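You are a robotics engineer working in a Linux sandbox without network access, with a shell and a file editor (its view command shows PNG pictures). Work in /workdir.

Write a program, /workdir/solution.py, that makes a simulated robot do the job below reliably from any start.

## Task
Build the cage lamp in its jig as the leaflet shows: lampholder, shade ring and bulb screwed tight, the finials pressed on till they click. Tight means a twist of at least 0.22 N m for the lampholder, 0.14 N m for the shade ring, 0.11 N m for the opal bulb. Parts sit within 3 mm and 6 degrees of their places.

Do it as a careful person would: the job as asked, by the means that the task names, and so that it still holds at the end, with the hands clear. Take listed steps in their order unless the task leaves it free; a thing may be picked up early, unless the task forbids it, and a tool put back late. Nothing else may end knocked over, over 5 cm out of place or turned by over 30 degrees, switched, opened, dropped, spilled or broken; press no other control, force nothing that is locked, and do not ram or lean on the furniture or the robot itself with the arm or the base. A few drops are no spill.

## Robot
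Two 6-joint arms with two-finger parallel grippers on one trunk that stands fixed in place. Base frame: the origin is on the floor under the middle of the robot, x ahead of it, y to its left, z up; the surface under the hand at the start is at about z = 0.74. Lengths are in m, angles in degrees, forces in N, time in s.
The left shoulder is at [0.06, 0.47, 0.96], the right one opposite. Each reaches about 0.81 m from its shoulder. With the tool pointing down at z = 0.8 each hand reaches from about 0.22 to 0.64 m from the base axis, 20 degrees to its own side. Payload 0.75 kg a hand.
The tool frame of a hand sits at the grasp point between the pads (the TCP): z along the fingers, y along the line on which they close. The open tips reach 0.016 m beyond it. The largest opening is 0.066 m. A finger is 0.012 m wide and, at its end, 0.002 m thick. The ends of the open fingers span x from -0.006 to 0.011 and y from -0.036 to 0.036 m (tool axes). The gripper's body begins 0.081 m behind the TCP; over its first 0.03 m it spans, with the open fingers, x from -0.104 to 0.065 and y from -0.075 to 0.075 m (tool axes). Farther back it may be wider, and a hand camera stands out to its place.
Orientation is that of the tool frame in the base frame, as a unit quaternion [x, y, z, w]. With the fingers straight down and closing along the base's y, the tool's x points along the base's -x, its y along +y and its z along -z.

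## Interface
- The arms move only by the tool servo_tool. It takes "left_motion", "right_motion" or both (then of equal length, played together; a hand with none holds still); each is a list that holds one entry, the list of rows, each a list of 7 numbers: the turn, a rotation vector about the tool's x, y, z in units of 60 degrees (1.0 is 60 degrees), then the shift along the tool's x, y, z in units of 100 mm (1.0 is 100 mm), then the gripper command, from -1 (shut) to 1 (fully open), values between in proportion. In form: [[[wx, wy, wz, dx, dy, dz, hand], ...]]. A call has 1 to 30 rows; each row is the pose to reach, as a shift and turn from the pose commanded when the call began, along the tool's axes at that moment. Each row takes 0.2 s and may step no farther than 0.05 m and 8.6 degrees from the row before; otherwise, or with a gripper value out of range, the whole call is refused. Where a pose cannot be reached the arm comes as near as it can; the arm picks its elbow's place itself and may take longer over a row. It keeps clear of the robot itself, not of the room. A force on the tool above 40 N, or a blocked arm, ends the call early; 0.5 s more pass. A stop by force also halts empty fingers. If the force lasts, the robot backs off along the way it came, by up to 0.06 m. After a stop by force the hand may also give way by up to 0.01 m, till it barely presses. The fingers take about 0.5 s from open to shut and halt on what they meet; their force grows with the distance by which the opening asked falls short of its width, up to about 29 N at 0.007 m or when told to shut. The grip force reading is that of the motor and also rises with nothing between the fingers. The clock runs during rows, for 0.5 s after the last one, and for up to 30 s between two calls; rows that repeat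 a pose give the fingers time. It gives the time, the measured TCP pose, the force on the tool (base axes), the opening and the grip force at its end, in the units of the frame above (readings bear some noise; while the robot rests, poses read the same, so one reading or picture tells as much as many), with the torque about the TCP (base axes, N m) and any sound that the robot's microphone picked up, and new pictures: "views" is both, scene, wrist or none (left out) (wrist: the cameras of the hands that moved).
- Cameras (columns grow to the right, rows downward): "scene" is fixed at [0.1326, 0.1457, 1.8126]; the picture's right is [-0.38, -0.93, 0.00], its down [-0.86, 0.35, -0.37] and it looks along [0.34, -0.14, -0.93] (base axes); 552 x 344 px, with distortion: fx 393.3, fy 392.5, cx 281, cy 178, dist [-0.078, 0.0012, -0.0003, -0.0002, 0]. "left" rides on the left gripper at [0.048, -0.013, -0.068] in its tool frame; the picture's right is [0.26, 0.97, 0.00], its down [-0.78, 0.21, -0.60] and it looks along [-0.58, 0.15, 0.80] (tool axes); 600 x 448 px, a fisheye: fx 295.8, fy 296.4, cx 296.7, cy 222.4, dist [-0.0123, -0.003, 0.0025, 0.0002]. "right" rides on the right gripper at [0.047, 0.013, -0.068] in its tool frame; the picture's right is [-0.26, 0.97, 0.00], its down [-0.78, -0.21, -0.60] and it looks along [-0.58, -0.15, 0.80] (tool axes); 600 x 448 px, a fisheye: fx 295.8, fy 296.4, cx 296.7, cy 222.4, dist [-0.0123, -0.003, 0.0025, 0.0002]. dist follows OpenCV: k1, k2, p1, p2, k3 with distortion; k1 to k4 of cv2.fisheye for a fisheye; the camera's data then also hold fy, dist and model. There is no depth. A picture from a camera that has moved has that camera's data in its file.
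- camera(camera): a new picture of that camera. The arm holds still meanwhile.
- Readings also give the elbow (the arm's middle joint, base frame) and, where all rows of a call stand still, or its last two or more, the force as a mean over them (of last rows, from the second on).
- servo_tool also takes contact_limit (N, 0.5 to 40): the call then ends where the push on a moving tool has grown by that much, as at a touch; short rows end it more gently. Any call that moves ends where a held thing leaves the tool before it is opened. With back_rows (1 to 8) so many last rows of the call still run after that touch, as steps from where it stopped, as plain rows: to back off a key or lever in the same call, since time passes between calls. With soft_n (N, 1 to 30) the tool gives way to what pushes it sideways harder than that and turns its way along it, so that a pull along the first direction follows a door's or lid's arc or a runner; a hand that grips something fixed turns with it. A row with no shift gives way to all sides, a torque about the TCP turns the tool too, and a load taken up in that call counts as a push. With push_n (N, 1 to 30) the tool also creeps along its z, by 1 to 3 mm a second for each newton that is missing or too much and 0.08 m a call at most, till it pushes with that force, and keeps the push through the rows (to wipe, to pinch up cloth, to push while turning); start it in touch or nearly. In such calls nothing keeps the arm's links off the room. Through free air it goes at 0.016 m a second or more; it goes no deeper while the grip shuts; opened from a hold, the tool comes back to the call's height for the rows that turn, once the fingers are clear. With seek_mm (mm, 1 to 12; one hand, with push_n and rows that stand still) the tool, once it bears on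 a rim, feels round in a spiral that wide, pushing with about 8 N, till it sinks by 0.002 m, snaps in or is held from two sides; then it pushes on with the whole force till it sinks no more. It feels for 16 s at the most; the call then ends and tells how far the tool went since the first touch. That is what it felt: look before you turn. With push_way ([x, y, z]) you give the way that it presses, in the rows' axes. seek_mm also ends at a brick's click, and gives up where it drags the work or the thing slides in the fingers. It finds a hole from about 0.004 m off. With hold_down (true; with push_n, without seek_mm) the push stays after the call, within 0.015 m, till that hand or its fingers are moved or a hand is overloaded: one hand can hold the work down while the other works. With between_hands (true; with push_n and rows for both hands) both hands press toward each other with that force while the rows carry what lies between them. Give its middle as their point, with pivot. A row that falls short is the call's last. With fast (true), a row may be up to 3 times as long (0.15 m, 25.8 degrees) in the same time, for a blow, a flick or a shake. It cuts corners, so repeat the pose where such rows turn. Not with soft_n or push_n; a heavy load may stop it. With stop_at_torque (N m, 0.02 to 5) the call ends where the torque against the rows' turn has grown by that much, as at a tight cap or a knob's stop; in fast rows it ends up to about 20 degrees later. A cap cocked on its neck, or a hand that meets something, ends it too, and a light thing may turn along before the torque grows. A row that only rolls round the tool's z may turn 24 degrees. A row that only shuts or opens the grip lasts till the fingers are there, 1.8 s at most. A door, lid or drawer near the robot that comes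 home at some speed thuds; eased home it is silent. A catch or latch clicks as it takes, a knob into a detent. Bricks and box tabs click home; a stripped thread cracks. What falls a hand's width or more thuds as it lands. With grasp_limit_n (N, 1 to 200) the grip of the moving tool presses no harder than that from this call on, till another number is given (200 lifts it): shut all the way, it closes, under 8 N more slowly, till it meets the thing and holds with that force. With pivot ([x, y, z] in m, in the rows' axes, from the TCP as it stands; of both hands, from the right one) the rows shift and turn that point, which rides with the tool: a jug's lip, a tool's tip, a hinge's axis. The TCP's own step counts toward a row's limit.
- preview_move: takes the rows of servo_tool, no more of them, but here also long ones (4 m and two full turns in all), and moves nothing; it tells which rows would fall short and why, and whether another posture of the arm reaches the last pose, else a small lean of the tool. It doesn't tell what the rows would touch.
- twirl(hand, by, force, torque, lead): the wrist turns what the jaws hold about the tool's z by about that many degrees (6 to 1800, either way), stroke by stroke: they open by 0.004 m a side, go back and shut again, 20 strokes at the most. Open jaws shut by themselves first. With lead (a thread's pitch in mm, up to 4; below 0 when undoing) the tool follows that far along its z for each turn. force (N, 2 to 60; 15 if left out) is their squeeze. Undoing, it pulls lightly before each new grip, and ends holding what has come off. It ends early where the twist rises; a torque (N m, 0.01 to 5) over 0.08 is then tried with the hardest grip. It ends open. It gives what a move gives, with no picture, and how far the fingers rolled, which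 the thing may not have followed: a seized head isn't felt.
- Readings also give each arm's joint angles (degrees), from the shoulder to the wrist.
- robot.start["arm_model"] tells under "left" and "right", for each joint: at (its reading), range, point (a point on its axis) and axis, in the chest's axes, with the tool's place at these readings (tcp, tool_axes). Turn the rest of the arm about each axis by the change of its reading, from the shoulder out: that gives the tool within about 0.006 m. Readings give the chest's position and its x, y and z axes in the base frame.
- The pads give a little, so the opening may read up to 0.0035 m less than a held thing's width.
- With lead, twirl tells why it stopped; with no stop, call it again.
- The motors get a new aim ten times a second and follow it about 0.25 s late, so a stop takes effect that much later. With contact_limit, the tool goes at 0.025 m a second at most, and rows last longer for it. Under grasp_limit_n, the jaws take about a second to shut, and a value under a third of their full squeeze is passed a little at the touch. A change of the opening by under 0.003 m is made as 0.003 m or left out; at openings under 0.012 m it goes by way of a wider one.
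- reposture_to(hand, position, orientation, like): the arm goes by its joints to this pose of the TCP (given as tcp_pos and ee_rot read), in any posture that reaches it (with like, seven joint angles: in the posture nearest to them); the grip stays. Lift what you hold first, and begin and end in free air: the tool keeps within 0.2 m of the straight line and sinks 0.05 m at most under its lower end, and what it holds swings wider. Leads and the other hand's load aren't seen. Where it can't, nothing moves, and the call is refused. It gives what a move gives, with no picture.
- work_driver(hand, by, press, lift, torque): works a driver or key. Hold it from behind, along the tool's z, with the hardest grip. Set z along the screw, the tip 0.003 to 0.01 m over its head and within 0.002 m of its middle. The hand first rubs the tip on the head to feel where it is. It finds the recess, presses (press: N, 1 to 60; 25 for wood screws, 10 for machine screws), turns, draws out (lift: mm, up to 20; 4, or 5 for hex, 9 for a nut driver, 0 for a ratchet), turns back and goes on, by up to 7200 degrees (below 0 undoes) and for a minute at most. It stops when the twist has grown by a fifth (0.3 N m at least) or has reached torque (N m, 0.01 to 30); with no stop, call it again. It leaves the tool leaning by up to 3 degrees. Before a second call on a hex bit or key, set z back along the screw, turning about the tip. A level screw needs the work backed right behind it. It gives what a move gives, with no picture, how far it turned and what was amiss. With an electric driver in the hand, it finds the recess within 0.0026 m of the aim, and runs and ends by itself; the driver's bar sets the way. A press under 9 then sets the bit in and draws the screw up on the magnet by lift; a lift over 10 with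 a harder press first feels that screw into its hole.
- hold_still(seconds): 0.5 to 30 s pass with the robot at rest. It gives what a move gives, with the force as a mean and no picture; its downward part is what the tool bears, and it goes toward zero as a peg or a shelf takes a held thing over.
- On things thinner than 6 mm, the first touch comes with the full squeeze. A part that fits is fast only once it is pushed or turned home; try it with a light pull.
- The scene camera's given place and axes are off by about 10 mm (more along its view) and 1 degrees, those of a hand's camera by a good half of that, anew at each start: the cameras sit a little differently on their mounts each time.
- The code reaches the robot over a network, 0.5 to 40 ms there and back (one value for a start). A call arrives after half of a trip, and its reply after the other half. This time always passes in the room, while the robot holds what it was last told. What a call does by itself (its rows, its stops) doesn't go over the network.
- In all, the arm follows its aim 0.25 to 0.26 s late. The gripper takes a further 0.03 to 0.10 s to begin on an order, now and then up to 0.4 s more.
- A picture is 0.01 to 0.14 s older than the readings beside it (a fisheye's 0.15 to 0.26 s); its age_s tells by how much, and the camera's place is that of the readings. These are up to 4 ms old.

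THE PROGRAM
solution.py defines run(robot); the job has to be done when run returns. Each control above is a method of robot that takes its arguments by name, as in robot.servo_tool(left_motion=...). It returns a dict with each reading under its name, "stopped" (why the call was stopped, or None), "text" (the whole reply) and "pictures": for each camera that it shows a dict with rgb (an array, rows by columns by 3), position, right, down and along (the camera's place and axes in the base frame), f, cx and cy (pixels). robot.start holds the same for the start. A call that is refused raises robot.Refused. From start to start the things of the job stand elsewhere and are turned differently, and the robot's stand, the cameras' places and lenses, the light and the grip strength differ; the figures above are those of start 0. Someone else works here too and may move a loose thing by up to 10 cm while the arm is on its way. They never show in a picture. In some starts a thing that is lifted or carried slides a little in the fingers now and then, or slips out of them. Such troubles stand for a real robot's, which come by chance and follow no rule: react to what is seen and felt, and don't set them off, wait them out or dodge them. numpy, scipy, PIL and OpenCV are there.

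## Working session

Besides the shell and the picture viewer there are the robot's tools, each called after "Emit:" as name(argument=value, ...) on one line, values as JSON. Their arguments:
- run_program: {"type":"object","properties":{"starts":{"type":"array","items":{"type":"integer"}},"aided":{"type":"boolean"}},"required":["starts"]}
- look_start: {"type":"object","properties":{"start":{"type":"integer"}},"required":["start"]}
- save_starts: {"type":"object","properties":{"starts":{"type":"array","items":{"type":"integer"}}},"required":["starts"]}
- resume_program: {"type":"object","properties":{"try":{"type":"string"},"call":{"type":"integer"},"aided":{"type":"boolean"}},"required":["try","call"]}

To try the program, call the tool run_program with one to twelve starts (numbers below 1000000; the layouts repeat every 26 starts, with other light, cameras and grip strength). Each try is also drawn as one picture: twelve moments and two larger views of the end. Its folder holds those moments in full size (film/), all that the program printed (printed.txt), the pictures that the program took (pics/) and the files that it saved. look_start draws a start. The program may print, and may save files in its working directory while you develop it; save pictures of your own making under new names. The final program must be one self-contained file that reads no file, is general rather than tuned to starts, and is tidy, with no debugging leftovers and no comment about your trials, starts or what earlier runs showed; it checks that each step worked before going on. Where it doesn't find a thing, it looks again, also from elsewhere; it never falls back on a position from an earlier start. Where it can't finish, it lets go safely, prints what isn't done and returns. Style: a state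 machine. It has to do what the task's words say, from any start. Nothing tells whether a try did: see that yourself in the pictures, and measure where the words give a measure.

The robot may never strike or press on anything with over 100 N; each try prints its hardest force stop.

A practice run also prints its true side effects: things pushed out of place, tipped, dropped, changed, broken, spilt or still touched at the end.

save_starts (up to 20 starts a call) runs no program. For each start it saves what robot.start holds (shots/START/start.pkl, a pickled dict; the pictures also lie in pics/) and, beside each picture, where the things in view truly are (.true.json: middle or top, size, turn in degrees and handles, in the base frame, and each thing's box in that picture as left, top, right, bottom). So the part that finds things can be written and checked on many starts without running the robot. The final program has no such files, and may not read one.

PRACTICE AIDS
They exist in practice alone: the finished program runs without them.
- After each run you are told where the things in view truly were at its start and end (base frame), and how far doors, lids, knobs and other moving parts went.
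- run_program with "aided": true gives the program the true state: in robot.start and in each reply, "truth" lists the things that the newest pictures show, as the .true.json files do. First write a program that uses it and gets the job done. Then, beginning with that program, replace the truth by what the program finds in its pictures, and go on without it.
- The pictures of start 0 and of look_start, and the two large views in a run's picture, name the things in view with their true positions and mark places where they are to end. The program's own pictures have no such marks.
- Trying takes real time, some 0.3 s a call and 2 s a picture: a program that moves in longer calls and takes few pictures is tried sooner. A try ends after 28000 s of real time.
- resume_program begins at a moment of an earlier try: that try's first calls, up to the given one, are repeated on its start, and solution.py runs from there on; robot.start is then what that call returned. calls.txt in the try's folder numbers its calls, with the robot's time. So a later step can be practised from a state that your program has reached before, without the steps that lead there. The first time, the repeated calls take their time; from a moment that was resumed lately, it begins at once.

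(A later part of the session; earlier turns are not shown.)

```bash
cd /workdir; cat src/i_carry.py
```

```text
# ------------------------------------------------------------------ carries

HOVER, LIFT = 0.012, 0.035


def level(millimetres, yaw=0.0, radius=0.0):
    return pose(polar(radius / 1000, yaw, millimetres / 1000), rot(2, yaw))


# The leaflet's steps: the part, the thing that takes it, its poses on that thing (far ones first), and the heights
# over such a pose at which it has to get past a rim.
ASSEMBLY = {
    "cord grip": ("jig", [level(12)], (21,)),
    "collar": ("cord grip", [level(30)], (68, 55)),
    "hub": ("cord grip", [level(46)], (52, 39)),
    "lampholder": ("cord grip", [level(86)], (12,)),
    "sleeve": ("lampholder", [level(-14)], (70,)),
    "shade ring": ("lampholder", [level(36)], (20,)),
    "bulb": ("lampholder", [level(30)], (26,)),
    "rib": ("hub", [level(26, rad(yaw), 40) for yaw in (30, -30, 90, -90, 150, -150)], (21.4,)),
    "hoop": ("hub", [level(195.2, rad(30))], (14,)),
    "finial": ("rib", [level(175.3, 0, 35.7)], (9.2,)),
}
KIT = Counter({name: 6 if name in ("rib", "finial") else 1 for name in ASSEMBLY})
PEGS, LIGHT = ("cord grip", "bulb", "rib"), ("rib", "hoop", "finial")
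PIN = np.array([0.0357, 0, 0.1845])

# The twist given to each thread lies well over what counts as tight, and under that of the thread below it.
Thread = namedtuple("Thread", "twist turns travel")
THREADS = {"lampholder": Thread(0.65, 4.05, 0.006), "shade ring": Thread(0.35, 3.25, 0.0065), "bulb": Thread(0.28, 3, 0.011)}


class Seat:
    """A place for a part: on a base, or with none on the table or in the air."""

    def __init__(self, offset, base=None, rims=(0,)):
        self.offset, self.base, self.rims = offset, base, np.array(rims) / 1000
        self.entry = self.rims[0]

    @property
    def place(self):
        return self.base.place @ self.offset if self.base else self.offset

    @property
    def axis(self):
        return self.base.place[:3, 2] if self.base else UP


def seats_for(name, fitted):
    """The seats for a kind of part on the things fitted so far that are still empty, far ones first."""
    base_name, offsets, rims = ASSEMBLY[name]
    bases = sorted((thing for thing in fitted if thing.name == base_name), key=lambda thing: -thing.middle[0])
    return [Seat(offset, base, rims) for base in bases for offset in offsets
            if not any(t.seat and t.seat.base is base and np.array_equal(t.seat.offset, offset) for t in fitted)]


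def finished_lamp(jig):
    things = [jig]
    for name in ASSEMBLY:
        things += [Thing(name, seat.place) for seat in seats_for(name, things)]
    return things[1:]


class Carry:
    """An arm takes a thing with a copy of one style of grip and leaves it at a seat with another copy."""

    def __init__(self, cost, arm, thing, grips, style, take, seat, leave):
        self.cost, self.arm, self.thing, self.seat = cost, arm, thing, seat
        self.hold, self.width = grips.poses[style, take], grips.widths[style]
        self.turn, self.doubt = grips.turns[leave] @ inverse(grips.turns[take]), np.zeros(3)

    @property
    def goal(self):
        return self.seat.place @ self.turn

    @property
    def slant(self):
        """How far the hoop's eyes lie over and under its middle."""
        return 0.076 * norm(np.cross(self.thing.place[:3, 2], self.seat.axis)) if self.thing.name == "hoop" else 0

    @property
    def height(self):
        """How far the thing is over its seat; of the hoop, its highest eye."""
        return (self.thing.place - self.goal)[:3, 3] @ self.seat.axis + self.slant

    @property
    def offset(self):
        """How far the thing is beside its seat."""
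        return norm((self.thing.place - self.goal)[:2, 3])

    @property
    def at_seat(self):
        """Whether the thing is on its way down to a seat on the lamp."""
        return bool(self.seat.base) and self.offset < 0.02 and self.height > -0.02

    def tool(self, height):
        """The pose of the tool at which its load is a height over its seat."""
        return shifted(self.goal @ inverse(self.arm.grip), height * self.seat.axis)

    def mouth(self, rim):
        """Where the thing's lower end meets a rim."""
        return apply(self.goal, (rim + self.thing.shape.bottom) * UP)

    def meetings(self, ribs):
        """The things that take the thing, each with the point where they meet."""
        return {rib: apply(rib.place, PIN) for rib in ribs} or {self.seat.base: self.mouth(self.seat.entry)}

    def landmarks(self, ribs=()):
        """Points of the thing and of its base that a view should show, most of them near where the two meet."""
        meetings = self.meetings(ribs)
        points = np.vstack([apply(part.place, part.shape.points) for part in (self.thing, *meetings)])
        order = np.argsort(cdist(points, list(meetings.values())).min(1))
        return points[order[np.int32(np.linspace(0, 1, 70, endpoint=False) ** 3 * len(points))]]

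    def square_up(self):
        """Takes the thing as held flat between the pads, within which it can only have slid and swung."""
        off = inverse(self.thing.place @ self.hold) @ self.arm.tool
        self.arm.grip = inverse(self.hold @ pose(off[:3, 3] * [1, 0, 1], rot(1, rotvec(off[:3, :3])[1])))
        self.thing.place = self.arm.tool @ self.arm.grip

    def aim_at_pins(self, ribs):
        """Shifts and turns the hoop's goal so that its eyes, which are long outward, fit the pins best."""
        x, y, _ = apply(inverse(self.goal), [apply(rib.place, PIN) for rib in ribs]).T
        radii, angles = np.hypot(x, y), np.arctan2(y, x)
        slopes = np.vstack([np.c_[-np.sin(angles), np.cos(angles), radii], np.c_[np.cos(angles), np.sin(angles), 0 * radii]])
        x, y, spin = np.linalg.lstsq(slopes, np.r_[wrap(angles, rad(60)) * radii, radii - radii.mean()], rcond=None)[0]
        self.turn = self.turn @ pose((x, y, 0), rot(2, spin))

    def past(self, rim):
        return self.height < rim - 0.003

    def try_rim(self, rim, go, failures):
        """One go at lowering the thing past a rim: straight down at first, then with slanting
        stabs and, where the grip bears it, with rocking. Later goes aim aside, the way that the views leave in doubt."""
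        arm, name, mouth = self.arm, self.thing.name, self.mouth(rim)
        aside = (polar(0.0003 * min(failures, 3), 2.4 * go + failures)
                 + (go > 1) * (-1) ** (go + failures) * min(1.3 + failures / 2, 2.3) * self.doubt)
        if go == 0 or go == 2 and name in LIGHT:
            if rim == self.seat.entry:
                arm.settle(shifted(self.tool(rim + 0.009), aside), mouth, 0.0011, 0.004)
            return arm.slide(shifted(self.tool(rim - 0.006), aside), 0.005)
        outward, sign = heading(mouth - shoulder(arm.side)), 1 if name in PEGS else -1
        twist = 0 if self.thing.round or name in LIGHT else rad((0, 2, -2, -2, 2)[go - 1])
        tool = shifted(turned(self.tool(rim), twist * UP, mouth), aside)
        if go < 3 or name in LIGHT:
            way = polar(1, outward + rad(40) * (-1) ** (go // 2 + failures))
            arm.stab(tool, mouth, way, 0 if name in ("hoop", "finial") else sign * rad(4))
        else:
            stroke = sign * np.array([-0.0025, 0.003 + 0.02 * (mouth[2] - TABLE - 0.033)])
            arm.rock(tool, mouth, polar(1, outward + rad(130 * (go - 3) + 50 * failures)), stroke, rad(4))

    def ease_down(self, step):
        """Lowers the thing toward its seat in steps, for as long as it follows."""
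        before = np.inf
        while 0.0015 < self.height < before - 0.004:
            before = self.height
            self.arm.slide(self.tool(max(before - step, -0.0025)), 0.006)

    def sink_to(self, height):
        """Pushes the thing down, and stirs it where it wedges, until it is felt at that height over its seat."""
        for force in (0, 5, 8, 12):
            if force:
                self.arm.bear(shifted(self.tool(self.height - 0.002), polar(0.003, rad(np.arange(0, 720, 40)))), force)
            self.arm.slide(self.tool(height - 0.004), 0.008)
            if self.height < height + 0.0035:
                return True
        return False

    def withdraw(self):
        """Draws the thing up until it is clear of its seat."""
        for beyond in (0.01, 0.016, 0.028):
            clear = self.height - 2 * self.slant - self.seat.entry
            if clear < 0.005:
                self.arm.slide(shifted(self.arm.tool, (beyond - clear) * self.seat.axis), 0.008)


def strokes(arm, tools, costs):
    """For each copy of a grip, how many clockwise steps to further copies stay possible."""
    postures = arm.linkage.joints(tools)
    onward = np.isfinite(np.roll(costs, 1, 1)) & (np.abs(np.roll(postures, 1, 1) - postures).max(-1) < 1)
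    possible = [np.isfinite(costs)] + [np.roll(onward, k, 1) for k in range(costs.shape[1] // 2)]
    return np.cumprod(possible, 0)[1:].sum(0)


def cheapest(plans):
    return min(filter(None, plans), key=lambda carries: carries[0].cost, default=[])


class Carrier:
    """Plans the carries that bring one of some like things to a seat. A held thing starts with the grip that it has.
    A plan is a list of carries, of which the first bears the whole cost, and it is empty if there is no way."""

    EASY, DETOUR = 2.4, 1.6

    def __init__(self, cell, things):
        self.cell, self.things, self.name, self.grips = cell, things, things[0].name, things[0].grips
        holder = cell.holder
        if holder:
            self.grips = self.grips.including(inverse(holder.grip), holder.held)
            self.takes = {(holder, holder.load): np.full(self.grips.poses.shape[:2], np.inf)}
            self.takes[holder, holder.load][-1, 0] = 0
        else:
            self.takes = {key: costs for thing in things for key, costs in self.take_costs(thing, thing.place).items()}
        self.obstacles = Obstacles(cell.spheres(things if len(things) == 1 else ()))

    def take_costs(self, thing, place):
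        obstacles = Obstacles(self.cell.spheres([thing]))
        return {(arm, thing): self.grips.costs_at(arm, place, self.cell.lift_for(thing), obstacles) for arm in self.cell.arms}

    def leave_costs(self, seat):
        leaves = {}
        for arm in self.cell.arms:
            costs = self.grips.costs_at(arm, seat.place, seat.entry + HOVER, self.obstacles)
            if seat.base and self.name in THREADS:
                steps = strokes(arm, seat.place @ self.grips.poses, costs)
                costs = np.where(steps >= 2, costs + np.clip(2 - steps / 4, 0, 2), np.inf)
            leaves[arm] = costs + 0.8 * (1 + (seat.place @ self.grips.poses)[..., 2, 2])
        return leaves

    def direct(self, takes, seat, leaves):
        plans = []
        for (arm, thing), costs in takes.items():
            totals = costs.min(1) + leaves[arm].min(1)
            style = totals.argmin()
            if np.isfinite(totals[style]):
                plans.append([Carry(totals[style], arm, thing, self.grips, style, costs[style].argmin(),
                                    seat, leaves[arm][style].argmin())])
        return cheapest(plans)

    def aside(self):
        """Plans that leave the thing resting on free spots of the table: upright, if it stands at all."""
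        thing, poses = self.things[0], list(rests(self.name))
        poses = poses[:1] if poses[0][2, 2] == 1 else [pose(axes=rot(2, yaw)) @ rest for rest in poses for yaw in SIXTHS]
        clutter = Obstacles(self.cell.spheres([thing]), 0)
        for spot in self.cell.free_spots(min(thing.shape.radius, 0.06))[:15:3]:
            seats = [Seat(spot @ rest) for rest in poses if clutter.gaps(thing.spheres(spot @ rest)).min() > 0.02]
            plan = cheapest(self.direct(self.takes, seat, self.leave_costs(seat)) for seat in seats)
            if plan:
                yield plan

    def by_table(self, seat, leaves):
        """A carry to a spot on the table from which the thing can be taken in a better way."""
        for first, in self.aside():
            takes = self.take_costs(first.thing, first.goal)
            then = self.direct(takes, seat, leaves) or self.by_hand(takes, seat, leaves)
            if then:
                first.cost += then[0].cost + self.DETOUR
                return [first]
        return []

    def by_hand(self, takes, seat, leaves):
        """Two carries that meet in the air, where one hand takes the thing from the other."""
        grips, shape = self.grips, self.things[0].shape
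        axes = Rotation.random(2500, random_state=CHANCE).as_matrix()
        places = pose(CHANCE.normal([0.3, 0, 1.03], [0.06, 0.12, 0.05], (2500, 3)) - axes @ shape.middle, axes)
        obstacles = Obstacles(self.cell.spheres(self.things))

        def postures(arm, style, turn_, at):
            tools = at @ grips.poses[style, turn_]
            return arm.linkage.joints(np.array([tools, backed(tools, STAND_OFF)]))

        @cache
        def strains(arm, style, turn_):
            return arm.strain(postures(arm, style, turn_, places)).max(0) + 0.15 * (1 - axes[:, 2, 2])

        @cache
        def hand(style, turn_):
            hold, opening = grips.poses[style, turn_], opening_for(grips.widths[style])
            return np.vstack([placed(backed(hold, back), hand_balls(opening)) for back in (0, STAND_OFF / 2, STAND_OFF)])

        def best_styles(costs, most):
            return [(costs[style].min(), style, costs[style].argmin()) for style in np.argsort(costs.min(1))[:most]
                    if np.isfinite(costs[style].min())]

        pairs = [(first + second + (strains(giver, style, take) + strains(giver.other, next_style, turn_)).min(),
                  first + second + self.DETOUR, giver, thing, (style, take), (next_style, turn_), leave)
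                 for (giver, thing), costs in takes.items() for first, style, take in best_styles(costs, 240 // len(takes))
                 for second, next_style, leave in best_styles(leaves[giver.other], 50) for turn_ in range(0, len(grips.turns), 3)]
        for least, cost, giver, thing, one, two, leave in sorted(pairs, key=lambda pair: pair[0])[:1500]:
            if np.isinf(least) or clearance(hand(*one), hand(*two)) < 0.008:
                continue
            costs = strains(giver, *one) + strains(giver.other, *two)
            for k in np.argsort(costs)[:min(6, np.isfinite(costs).sum())]:
                giving, taking = (arm.spheres(postures(arm, *grip, places[k]), OPEN, loaded=False).reshape(-1, 4)
                                  for arm, grip in ((giver, one), (giver.other, two)))
                if (obstacles.gaps(np.vstack([giving, taking, thing.spheres(places[k])]), headroom=3).min() > 0.03
                        and min(clearance(giving, taking[taking[:, 3] > 0.04]), clearance(taking, giving[giving[:, 3] > 0.04])) > 0.02):
                    return [Carry(cost + costs[k] / 2, giver, thing, grips, *one, Seat(places[k]), one[1]),
                            Carry(0, giver.other, thing, grips, *two, seat, leave)]
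        return []

    def plan(self, seat):
        leaves = self.leave_costs(seat)
        plan = self.direct(self.takes, seat, leaves)
        if plan and plan[0].cost < self.EASY:
            return plan
        if self.name in PEGS:
            return cheapest([plan, self.by_hand(self.takes, seat, leaves)]) or self.by_table(seat, leaves)
        return cheapest([plan, self.by_table(seat, leaves)])


class Turner:
    """Turns a part on its thread, stroke by stroke, with the grip that allows the longest strokes."""

    STEP = rad(15)
    FREE, FIRM = 0.1, 0.33  # Twists: of a part that runs free, and of one on which the pads may begin to slip.
    SPRING = 2.6  # The twist that the wrist builds up in one step against a part that stands.

    def __init__(self, cell, thing, seat, turns):
        self.thing, self.seat, self.thread = thing, seat, THREADS[thing.name]
        grips, obstacles, options = thing.grips, Obstacles(cell.spheres([thing])), []
        for arm in cell.arms:
            costs = grips.costs_at(arm, seat.place, 0, obstacles)
            steps = strokes(arm, seat.place @ grips.poses, np.where(costs < 3.5, costs, np.inf))
            merits = np.minimum(steps, 10) - 0.3 * costs - 3 * grips.costs[:, None] - 8 * (1 + grips.poses[..., 2, 2])
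            merits[steps < 2] = -np.inf
            best = np.unravel_index(merits.argmax(), merits.shape)
            options.append((merits[best] + (arm.load is thing), arm, grips.poses[best], grips.widths[best[0]], steps[best]))
        _, self.arm, self.hold, self.width, self.steps = max(options, key=lambda option: option[0])
        self.turns, self.idle, self.twist, self.firm_steps = turns, [0.15], 0.0, 0.0

    @property
    def tight(self):
        return self.twist >= self.thread.twist or self.firm_steps > 1.3

    @property
    def place(self):
        return self.seat.place @ pose(max(1 - self.turns / self.thread.turns, 0) * self.thread.travel * UP)

    def tool(self, step):
        return self.place @ pose(axes=rot(2, -step * self.STEP)) @ self.hold

    def sweep(self, first, last, rows=2):
        return [self.tool(step) for step in np.linspace(first, last, int(rows * abs(last - first)) + 2)[1:]]

    def stroke(self):
        """One clockwise stroke: in one sweep while the part runs free, slowly near its thread's end, then in
        small steps while its twist is measured against the reading of free strokes. Ends open."""
        arm, wanted, step = self.arm, self.thread.twist, 0.0
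        arm.move_fingers(0)
        if abs(arm.width - self.width) > 0.007:
            raise Setback(f"the fingers missed the {self.thing.name}")
        if self.twist <= self.FREE:
            near_end = self.turns + self.steps * self.STEP / (2 * np.pi) > self.thread.turns - 0.2
            try:
                arm.bear(self.sweep(0, self.steps, 4 if near_end else 2), 3, stop_at_torque=0.08)
                step = self.steps
                self.idle.append(arm.torque[2])
            except Stopped:
                off = arm.tool[:3, :3] @ self.tool(0)[:3, :3].T
                step = np.clip(wrap(-heading(off[:, 0]) - 1.5) + 1.5, 0, None) / self.STEP
        while step < self.steps and not self.tight:
            more = max(wanted - self.twist, wanted / 2) / self.SPRING
            step += more
            arm.bear([self.tool(step)], 3)
            self.twist = arm.torque[2] - max(np.median(self.idle), 0.1)
            self.firm_steps += more * (self.twist > self.FIRM)
        self.turns += step * self.STEP / (2 * np.pi)
        arm.move_fingers(opening_for(self.width))
        if not self.tight:
            arm.bear(self.sweep(step, 0), 0)
```

```bash
cd /workdir; cat src/j_cell.py
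```

```text
# -------------------------------------------------------------------- cell

# Poses of a hand over the table: x, distance to its own side, z, and inward yaw and lean.
SURVEY = [(0.44, 0.42, 1.06, -5, -8), (0.42, 0.52, 1.04, 80, 10), (0.5, 0.39, 1.04, 50, -20), (0.46, 0.24, 1.07, 20, 0),
          (0.42, 0.25, 1.04, -25, -25), (0.38, 0.10, 1.04, -70, -12), (0.29, 0.14, 1.04, 5, -5), (0.42, 0.06, 1.03, 45, 25)]
PARK = (0.27, 0.42, 1.07, 20, 0)
STEM = ("cord grip", "hub", "lampholder", "shade ring", "bulb")


def posture(side, x, y, z, yaw, lean):
    s = SIDES[side]
    return backward(side, pose([x, -s * y, z], tool_axes(s * rad(yaw), rad(lean))))


class Cell:
    """The robot and what it knows of the things on the table."""

    def __init__(self, robot):
        self.robot, self.things, self.heard = robot, [], ""
        self.floor, self.sway = 0.96, np.eye(4)
        self.arms = [Arm(self, side) for side in SIDES]
        for arm in self.arms:
            arm.read(robot.start)
            arm.linkage.mount = inverse(told_pose(robot.start, arm.side)) @ told_camera(robot.start["pictures"][arm.side])

    def call(self, name, **arguments):
        reply = getattr(self.robot, name)(**arguments)
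        for arm in self.arms:
            arm.read(reply)
        self.heard += reply["text"]
        return reply

    def look(self, arm):
        return View(arm, self.robot.camera(camera=arm.side)["pictures"][arm.side])

    def named(self, name):
        return [thing for thing in self.things if thing.name == name]

    @property
    def jig(self):
        return self.named("jig")[0]

    @property
    def fitted(self):
        return self.named("jig") + [thing for thing in self.things if thing.seat]

    @property
    def holder(self):
        return next((arm for arm in self.arms if arm.load), None)

    def spheres(self, without=()):
        return np.vstack([BODY] + [thing.spheres() for thing in self.things if thing not in without])

    def lift_for(self, thing):
        """How far a thing has to rise to come free."""
        for seat in seats_for(thing.name, self.fitted):
            off = apply(inverse(seat.place), thing.place[:3, 3])
            if norm(off[:2]) < 0.015:
                return max(seat.entry + HOVER - off[2], 0.003)
        return LIFT

    def free_spots(self, radius):
        """Clear places on the table that both hands reach, best first."""
        spots = apply(self.jig.place, np.stack(np.meshgrid(np.arange(-0.19, 0.12, 0.02), np.arange(-0.3, 0.4, 0.02), 0), -1).reshape(-1, 3))
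        room = cKDTree(self.spheres()[:, :2]).query(spots[:, :2])[0] - radius
        reach = np.max([norm(spots[:, :2] - shoulder(side)[:2], axis=1) for side in SIDES], 0)
        costs = np.maximum(reach, 0.58) - np.minimum(room, 0.07) - 0.7 * np.minimum(norm(spots - self.jig.place[:3, 3], axis=1), 0.2)
        return [pose(spots[k]) for k in np.argsort(costs) if room[k] > 0.03 and spots[k, 0] > SLAB[0] + 0.1]

    def path_to(self, arm, goal, margin=0.022):
        without = [own.load for own in self.arms]
        return route(arm, goal, Obstacles(np.vstack([self.spheres(without), arm.other.spheres()]), self.floor), margin)

    def go(self, arm, goal, then=()):
        """Takes an arm to a posture. The other arm makes room for that and for the postures to follow."""
        other, idle = arm.other, posture(arm.other.side, *PARK)
        movable = not other.load and travel(other.q, idle) > 0.03
        crowded = Obstacles(other.spheres(), 0).gaps(arm.spheres(np.array([goal, *then]))).min() < 0.02
        path = None if crowded and movable else self.path_to(arm, goal)
        if path is None and movable:
            self.go_alone(other, idle)
        self.go_alone(arm, goal, path)

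    def go_alone(self, arm, goal, path=None):
        for margin in (0.022, 0.008, 0.002):
            path = self.path_to(arm, goal, margin) if path is None else path
        if path is None:
            arm.troubles.append(goal)
            raise Setback(f"no path was found for the {arm.side} arm")
        arm.follow(path, 0.035 if arm.load else 0.045)
        arm.arrive(goal)

    def lay_down(self, arm):
        """Lowers the load to the table just as it hangs in the fingers, and lets it go."""
        thing, clutter = arm.load, Obstacles(self.spheres([arm.load]), 0)
        drop = (arm.spheres() @ [0, 0, 1, -1]).min() - TABLE
        for spot, yaw in product(self.free_spots(0.03)[::3], SIXTHS):
            tool = shifted(turned(arm.tool, yaw * UP, thing.middle), np.r_[spot[:2, 3] - thing.middle[:2], -drop])
            postures = arm.linkage.joints(np.array([raised(tool, 0.02), tool, arm.before(tool)]))
            if arm.strain(postures).max() < 2 and clutter.gaps(arm.spheres(postures)).min() > 0.015:
                self.go(arm, postures[0])
                arm.slide(tool)
                return arm.let_go(arm.held)
        raise Setback(f"there is no room to put the {thing.name} down")

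    def watch(self, arm, points, spared=NOTHING, **wishes):
        """Views of the points by an empty hand that keeps clear of the spared spheres: one, or none."""
        screens = np.vstack([self.spheres(), arm.other.spheres(loaded=False)])
        for _, goal in viewpoints(arm, points, Obstacles(np.vstack([screens, spared])), screens, **wishes)[:4]:
            with suppress(Stopped):
                if travel(goal, arm.q) < 0.001:
                    if arm.opening < OPEN:
                        arm.move_fingers(OPEN)
                    return [self.look(arm)]
                path = self.path_to(arm, goal)
                if path is not None:
                    arm.opening = OPEN
                    self.go_alone(arm, goal, path)
                    return [self.look(arm)]
        return []

    def measure(self, guesses, views, drift=0.001, landmarks=()):
        return Fit(guesses, views, lambda thing: self.spheres([thing]), drift, landmarks)

    def sway_lamp(self, sway):
        for thing in self.fitted[1:]:
            thing.place = sway @ inverse(self.sway) @ thing.place
        self.sway = sway

    def gauge(self, ways, views):
        """Measures things, each within its ways, against the jig and the lamp's stem. The stem may sway a little,
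        and it may have turned for good in its socket, which shows until the ribs cover their slots."""
        self.sway_lamp(np.eye(4))
        jig, stem = self.jig, [thing for thing in self.fitted if thing.name in STEM]
        guesses = [Guess([thing], ways[thing]) for thing in ways] + [Guess([jig])]
        if stem:
            spin = 2 * (sum(thing.name == "rib" for thing in self.fitted) < KIT["rib"])
            guesses.append(Guess(stem, np.hstack([swings(stem[0], jig.middle, np.eye(3), (0.4, 0.4, spin)), freedom(0.0003)])))
        fit = self.measure(guesses, views, 0.0016, [jig] + stem)
        self.sway_lamp(guesses[-1].move)
        self.sway = self.sway @ turned(np.eye(4), -rotvec(self.sway[:3, :3]) * UP, jig.middle)
        return fit

    def pins_for(self, carry):
        """The ribs whose pins take the carried part."""
        return self.named("rib") if carry.thing.name == "hoop" else [carry.seat.base] * (carry.thing.name == "finial")

    def gauge_load(self, carry, views, slack):
        """Measures how a part sits in the fingers, and where the pins stand that take it."""
        arm, thing, ribs = carry.arm, carry.thing, self.pins_for(carry)
        if thing.name == "rib":
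            carry.square_up()
        for rib in ribs:
            rib.place = pose(rib.seat.place[:3, 3], rib.place[:3, :3])
        fit = self.gauge({thing: slack * arm.slack(), **{rib: seated(rib) for rib in ribs}}, views)
        if fit.support[thing] < LIKELY:
            raise Setback(f"the {thing.name} is not seen in the hand")
        for rib in ribs:
            rib.place = fit.places[rib]
        arm.take(thing, inverse(arm.tool) @ fit.places[thing])
        carry.doubt = max((fit.doubt(thing, *meeting) for meeting in carry.meetings(ribs).items()), key=norm)
        if thing.name == "hoop":
            carry.aim_at_pins(ribs)

    def perch(self, thing, seat_place, rims, views):
        """Puts a part where the views show it best: on its seat, or caught on a rim over it. Returns the support."""
        found = []
        for height in (0, *rims):
            thing.place = seat_place @ pose(height * UP)
            fit = self.gauge({thing: seated(thing)}, views)
            found.append((fit.support[thing], fit.places[thing]))
        support, thing.place = max(found, key=lambda fit: fit[0])
        return support

    def chart(self, views, near=None):
        """A chart of the whole table, or of its part near a point."""
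        corners = apply(self.jig.place, oblong(-0.25, 0.33, -0.66, 0.66, 0))[:, :2]
        low, high = corners.min(0), corners.max(0)
        return Chart(views, low, high) if near is None else Chart(views, *(np.clip(near[:2], low, high) + [[-0.2], [0.2]]))

    def candidates(self, name, chart, levels, most, ways):
        """Poses for a kind of thing that is not placed yet, each with its support, best first."""
        spheres, stands = self.spheres(), self.named("racks") + [self.jig]
        taken, under = cKDTree(self.spheres(stands)[:, :2]), cKDTree(np.vstack([t.spheres()[:, :2] for t in stands]))

        def allowed(point):
            on_stand = under.query(point[:2])[0] < (0.008 if point[2] < TABLE + 0.005 else 0.006 + shape_of(name).radius / 2)
            return taken.query(point[:2])[0] > 0.008 and on_stand == (point[2] > TABLE + 0.005)

        found = [max((try_guess(name, guess, ways, chart.views, spheres) for guess in group), key=lambda fit: fit[0])
                 for group in chart.guesses(name, levels, most, allowed)]
        return sorted(found, key=lambda fit: -fit[0] * (0.85 + 0.15 * fit[1][2, 2]))

    def adopt(self, name, found, count=1, least=SURE):
        """Adds things at the best of the found poses that are sure enough and apart."""
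        for support, place in found:
            thing = Thing(name, place)
            if (support > least and len(self.named(name)) < count
                    and all(norm(thing.middle - like.middle) > 0.014 for like in self.named(name))):
                self.things.append(thing)

    def look_round(self, point):
        """Views of the table about a point, from above and from several sides."""
        points = np.r_[point[:2], TABLE + 0.02] + np.vstack([ring(0.04, 0, 6), ring(0.1, 0, 12)])
        spared = balls(-120, 120, -120, 120, 0, 100, 50) + np.r_[point[:2], TABLE, 0]
        arm, views = min(self.arms, key=lambda arm: norm(shoulder(arm.side) - point)), []
        for _ in range(3):
            views += self.watch(arm, points, spared, far=0.24, dip=rad(55), beside=views)
        return views

    def find_more(self, name, views, near=None):
        """Looks for one more thing of a kind: near a point, or all over the table and then closer
        at doubtful places. Tells whether it was found."""
        count = len(self.named(name)) + 1
        found = self.candidates(name, self.chart(views, near), [0, 0.012, 0.024], 6, resting(name, 0.004)) if views else []
        self.adopt(name, found, count)
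        doubtful = [place[:3, 3] for _, place in found[:2] if near is None]
        return len(self.named(name)) == count or any(self.find_more(name, self.look_round(spot), spot) for spot in doubtful)

    def scan(self, rise=0.0):
        """Views of the whole table from both hands."""
        left, right = self.arms
        views = []
        for arm, stops in ((right, SURVEY[::-1]), (left, SURVEY)):
            for x, y, z, yaw, lean in stops:
                goal = posture(arm.side, x, y, z + rise, yaw, lean + 200 * rise)
                if Obstacles(self.spheres()).gaps(arm.spheres(goal)).min() > 0.02:
                    with suppress(Setback):
                        self.go(arm, goal)
                        views.append(self.look(arm))
        return views

    def take_stock(self, views):
        """Calibrates the arms on views of the whole table, and finds the jig, the racks, the leaflet and the parts."""
        calibrate(views, 0.002, 20)
        calibrate(views, 0.0015, 6)
        self.adopt("jig", sorted((try_guess("jig", guess, freedom(0.004, spin=1.5), views, NOTHING)
                                  for guess in Chart(views, (0.25, -0.4), (0.7, 0.7)).jig_guesses()), key=lambda fit: -fit[0]))
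        if not self.things:
            raise Setback("the jig was not found")
        jig, racks = self.jig, Thing("racks", self.jig.place)
        calibrate(views, 0.00125, 3, [apply(jig.place, corners.reshape(-1, 3) / 1000) for corners in RAISED])
        racks.place = self.measure([Guess([racks], freedom(0.002, spin=0.7))], views).places[racks]
        jig.place = try_guess("jig", racks.place, freedom(0.001), views, NOTHING)[1]
        self.things.append(racks)
        chart, home = self.chart(views), racks.place
        self.adopt("leaflet", self.candidates("leaflet", chart, [0], 2, freedom(0.012, 1, 2)), least=0)
        self.adopt("rib", [try_guess("rib", home @ t, freedom(0.002, 1, 2, 0.001), views, self.spheres()) for t in RIB_HOMES], 6, LIKELY)
        self.adopt("cord grip", [try_guess("cord grip", home @ GRIP_HOME, freedom(0.002, 1, 5), views, self.spheres())], 1, LIKELY)
        self.adopt("bulb", [try_guess("bulb", home @ BULB_HOME, freedom(0.002, 2, lift=0.002), views, self.spheres())])
        for name, height in (("hub", 0), ("hoop", 0.012), ("collar", 0), ("shade ring", 0.024), ("sleeve", 0), ("bulb", 0),
                             ("lampholder", 0.024), ("finial", 0)):
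            if not self.named(name):
                self.adopt(name, self.candidates(name, chart, [height], 2 + 4 * KIT[name] // 3, resting(name, 0.004)), KIT[name])
        self.floor = TABLE
        for name in (KIT - Counter(thing.name for thing in self.things)).elements():
            self.find_more(name, views)
```

```bash
cd /workdir; cat src/k_job.py
```

```text
# ------------------------------------------------------------ state machine

class Job:
    """Each state is a method that does one piece of the work and returns the next state."""

    PATIENCE = 8

    def __init__(self, robot, cell=None):
        self.cell = cell or Cell(robot)
        self.carries, self.tidied, self.setbacks = [], [], Counter()
        self.wanted, self.turner, self.lost, self.goes = next(iter(ASSEMBLY)), None, False, 0

    def run(self, state):
        while state:
            state = self.step(state)

    def step(self, state):
        try:
            return state()
        except (Setback, self.cell.robot.Refused) as setback:
            print(f"{state.__name__}: {setback}")
            self.setbacks[len(self.cell.fitted)] += 1
            self.lost = isinstance(setback, Lost)
            return self.recover if self.failures < self.PATIENCE + 3 else self.finish

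    @property
    def failures(self):
        """How often the present step has gone wrong."""
        return self.setbacks[len(self.cell.fitted)]

    @property
    def carry(self):
        return self.carries[0]

    def survey(self):
        """Looks over the table."""
        cell = self.cell
        for arm in cell.arms:
            arm.take_aim()
        cell.take_stock(cell.scan(0.004 * self.failures))
        return self.tidy

    def tidy(self):
        """Moves parts away from the jig that the growing lamp would put out of reach."""
        cell, order = self.cell, list(ASSEMBLY)
        lamp = finished_lamp(cell.jig)
        for thing in cell.things:
            if (thing.name in order[order.index(self.wanted) + 1:] and not thing.seat and thing not in self.tidied
                    and norm((thing.middle - cell.jig.middle)[:2]) < 0.19):
                self.tidied.append(thing)
                earlier = order[:order.index(thing.name)]
                gone = [thing] + [other for other in cell.things if other.name in earlier]
                obstacles = Obstacles(np.vstack([cell.spheres(gone)] + [part.spheres() for part in lamp if part.name in earlier]))
                if min(thing.grips.costs_at(arm, thing.place, LIFT, obstacles).min() for arm in cell.arms) > 1.8:
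                    self.carries = next(Carrier(cell, [thing]).aside(), [])
                    if self.carries:
                        return self.fetch
        return self.choose

    def choose(self):
        """Picks the leaflet's next step and plans its carries."""
        cell, self.carries, self.turner = self.cell, [], None
        if self.failures >= self.PATIENCE:
            return self.finish
        for self.wanted in ASSEMBLY:
            seats = seats_for(self.wanted, cell.fitted)
            if seats:
                loose = [thing for thing in cell.named(self.wanted) if not thing.seat]
                if not loose:
                    return self.search_table
                self.carries = Carrier(cell, loose).plan(seats[0])
                if not self.carries:
                    raise Setback(f"no way was found to carry the {self.wanted}")
                return self.fetch
        return self.finish

    def fetch(self):
        """Brings the hand in front of the thing and looks whether it is still there."""
        cell, carry = self.cell, self.carry
        arm, thing, tool = carry.arm, carry.thing, carry.thing.place @ carry.hold
        arm.opening = opening_for(carry.width)
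        cell.go(arm, arm.joints(arm.before(tool)), arm.joints([tool, raised(tool, cell.lift_for(thing))]))
        if arm.other.load:
            ways = arm.other.slack() * (1 + min(self.failures, 2) / 2)
            fit = cell.measure([Guess([thing], ways)], [cell.look(arm), cell.look(arm.other)], 0.0016)
        else:
            fit = cell.measure([Guess([thing], resting(thing.name, 0.002))], [cell.look(arm)])
        if fit.support[thing] < LIKELY:
            raise Lost(f"the {thing.name} is not where it was")
        thing.place = shifted(fit.places[thing], fit.drifts[0])
        return self.grasp

    def grasp(self):
        """Closes the fingers on the thing and lifts it, or takes it over from the other hand."""
        cell, carry = self.cell, self.carry
        arm, thing, place, giver = carry.arm, carry.thing, carry.thing.place, carry.arm.other
        if giver.load:
            giver.grip = inverse(giver.tool) @ place
        arm.settle(place @ carry.hold, thing.middle, 0.0015, 0.002)
        arm.move_fingers(0)
        cell.heard = ""
        if not max(carry.width - 0.005, 0.002) < arm.width < carry.width + 0.003:
            raise Lost(f"the fingers missed the {thing.name}")
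        lift = cell.lift_for(thing)
        arm.take(thing, inverse(arm.tool) @ place)
        carry.square_up()
        if giver.load:
            giver.let_go(giver.held)
        else:
            arm.slide(raised(arm.tool, lift))
        return self.bring

    def bring(self):
        """Carries the thing to a point over its seat, or to where the other hand takes it."""
        cell, carry, arm = self.cell, self.carry, self.carry.arm
        if len(self.carries) > 1:
            cell.go(arm, arm.joints(carry.tool(0)))
            self.carries.pop(0)
            return self.fetch
        cell.go(arm, arm.joints(carry.tool(carry.seat.entry + HOVER)), arm.joints([carry.tool(0), arm.before(carry.tool(0))]))
        self.goes = 0
        return self.align if carry.seat.base else self.set_down

    def set_down(self):
        """Leaves the thing on the table."""
        carry = self.carry
        carry.arm.slide(carry.tool(-0.003), 0.008)
        carry.arm.let_go(carry.width)
        carry.thing.place = carry.goal
        return self.tidy

    def align(self):
        """Measures the held part against the lamp: from its own hand, and from the other one at as many sides as it takes."""
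        cell, carry, arm = self.cell, self.carry, self.carry.arm
        spared = arm.spheres(arm.joints([carry.tool(0), arm.before(carry.tool(0))]), OPEN).reshape(-1, 4)
        views = [cell.look(arm)]
        for _ in range(3):
            more = cell.watch(arm.other, carry.landmarks(cell.pins_for(carry)), spared, beside=views)
            if more or len(views) == 1:
                views += more
                cell.gauge_load(carry, views, 1 + 0.3 * (self.goes > 0) + min(self.failures, 3) / 3)
            if not more or norm(carry.doubt) < (0.0004 if self.failures else 0.0006):
                break
        return self.probe if carry.thing.name in LIGHT else self.insert

    def insert(self):
        """Lowers a firmly held part past each rim on its way and onto its seat, by feel."""
        carry, name = self.carry, self.carry.thing.name
        for rim in carry.seat.rims:
            for go in range(6):
                if not carry.past(rim):
                    carry.try_rim(rim, go, self.failures)
            if not carry.past(rim):
                raise Setback(f"the {name} did not go in")
        if not carry.sink_to(THREADS[name].travel if name in THREADS else 0):
            raise Setback(f"the {name} did not go all the way down")
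        return self.screw if name in THREADS else self.release

    def probe(self):
        """Has one go at the seat with a part that may swing in the fingers."""
        carry = self.carry
        carry.try_rim(carry.seat.entry, self.goes, self.failures)
        self.goes += 1
        if not carry.past(carry.seat.entry):
            return self.back_off
        return self.press if carry.thing.name == "finial" else self.lower

    def lower(self):
        """Lowers that part all the way, and looks whether it has gone in or has only swung aside."""
        cell, carry = self.cell, self.carry
        for step in (0.009, 0.013):
            carry.ease_down(step)
            cell.gauge_load(carry, [cell.look(arm) for arm in cell.arms], 1.3)
            if carry.offset > 0.004 or not carry.past(carry.seat.entry):
                break
            if carry.height < 0.003:
                return self.release
        return self.back_off

    def back_off(self):
        """Lifts the part after a miss, so that it springs back in the pads."""
        self.carry.withdraw()
        if self.goes > 3:
            raise Setback(f"the {self.carry.thing.name} did not go in")
        return self.align

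    def press(self):
        """Presses the finial down, harder each time, until it is heard to click."""
        carry = self.carry
        for force, wiggle in ((12, 0), (17, 3), (22, 4)):
            if not carry.arm.emptied:
                with suppress(Stopped):
                    carry.arm.press(carry.tool(carry.height), carry.thing.middle, force, wiggle)
            if "snap" in self.cell.heard or "click" in self.cell.heard:
                return self.leave
        raise Setback("the finial did not click")

    def screw(self):
        """Leaves the part on its thread and takes the best grip for turning."""
        cell, carry = self.cell, self.carry
        self.turner = turner = Turner(cell, carry.thing, carry.seat, self.turner.turns if self.turner else 0.0)
        if carry.arm.load:
            carry.arm.let_go(carry.width)
        carry.thing.place, arm = turner.place, turner.arm
        arm.opening = opening_for(turner.width)
        cell.go(arm, arm.joints(arm.before(turner.tool(0))), arm.joints(turner.sweep(0, turner.steps)))
        arm.slide(turner.tool(0))
        return self.tighten

    def tighten(self):
        """Gives the part one more stroke; it has to get tight after about the turns that its thread has."""
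        turner, thing = self.turner, self.carry.thing
        turner.stroke()
        if not turner.tight:
            if turner.turns > turner.thread.turns + 3:
                raise Lost(f"the {thing.name} does not get tight")
            return self.tighten
        if turner.turns < turner.thread.turns - 1.5:
            raise Setback(f"the {thing.name} jams on its thread")
        return self.leave

    def leave(self):
        """Lets go of a part that is fast."""
        hand, carry = self.turner or self.carry, self.carries.pop()
        carry.thing.seat, carry.thing.place = carry.seat, carry.seat.place
        hand.arm.let_go(hand.width)
        return self.choose

    def release(self):
        """Leaves the part on its seat."""
        self.carry.arm.let_go(self.carry.width)
        return self.verify

    def verify(self):
        """Looks whether the part sits on its seat; if it seems not to, looks again from elsewhere."""
        cell, carry, thing = self.cell, self.carry, self.carry.thing
        views = [cell.look(arm) for arm in cell.arms]
        for arm in (*cell.arms, None):
            if cell.perch(thing, carry.goal, carry.seat.rims, views) > LIKELY and carry.height < 0.004:
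                thing.seat, thing.place = carry.seat, thing.place if thing.name in LIGHT else carry.seat.place
                return self.choose
            if arm:
                views = views[-2:] + cell.watch(arm, carry.landmarks(), beside=views[-1:])
        raise Lost(f"the {thing.name} is not on its seat")

    def recover(self):
        """Frees the hands from whatever they met, and goes on with what they still hold."""
        cell = self.cell
        if not self.carries:
            return self.choose if cell.things else self.survey
        for arm in cell.arms:
            if arm.emptied:
                arm.load, self.lost = None, True
        carry, arm = self.carry, (self.turner or self.carry).arm
        if not arm.load and norm(arm.tool[:3, 3] - carry.thing.middle) < carry.thing.shape.radius + 0.02:
            arm.troubles.append(arm.q)
            arm.let_go(carry.width)
        if not cell.holder:
            return self.search if self.lost else self.screw if self.turner else self.choose
        if carry.at_seat and arm.load:
            carry.withdraw()
        return self.replan if self.failures > 1 else self.bring if arm.load else self.fetch

    def replan(self):
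        """Finds another way with the held part: to its seat, or to the table, from where it is taken anew."""
        cell, arm, name = self.cell, self.cell.holder, self.carry.thing.name
        arm.troubles.append(arm.q)
        carrier = Carrier(cell, [arm.load])
        onward = name == self.wanted and self.failures < self.PATIENCE and (self.failures % 3 or name in PEGS)
        plan = onward and carrier.plan(seats_for(name, cell.fitted)[0]) or next(carrier.aside(), None)
        if plan:
            self.carries = plan
            return self.bring
        cell.lay_down(arm)
        return self.search

    def search(self):
        """Looks for a lost part: on the lamp if it was there, and on the table around its last place."""
        cell, carry, thing = self.cell, self.carry, self.carry.thing
        point = thing.middle
        if carry.at_seat:
            views = [view for arm in cell.arms for view in cell.watch(arm, carry.landmarks())]
            if cell.perch(thing, carry.goal, carry.seat.rims, views) > SURE:
                return self.choose
        cell.things.remove(thing)
        self.carries = []
        cell.find_more(thing.name, cell.look_round(point), point)
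        return self.tidy

    def search_table(self):
        """Looks all over the table for the part that is wanted next."""
        if not self.cell.find_more(self.wanted, self.cell.scan(0.04 + 0.004 * self.failures)):
            raise Setback(f"no {self.wanted} was found")
        return self.choose

    def finish(self):
        """Clears the hands and tells what is not done."""
        cell = self.cell
        for arm in cell.arms:
            with suppress(Setback, cell.robot.Refused):
                if arm.load:
                    cell.lay_down(arm)
                cell.go(arm, posture(arm.side, *PARK))
        undone = KIT - Counter(thing.name for thing in cell.fitted)
        print("Not fitted: " + ", ".join(f"{count} x {name}" for name, count in undone.items()) if undone else "The lamp is built.")


def run(robot):
    job = Job(robot)
    job.run(job.survey)
```

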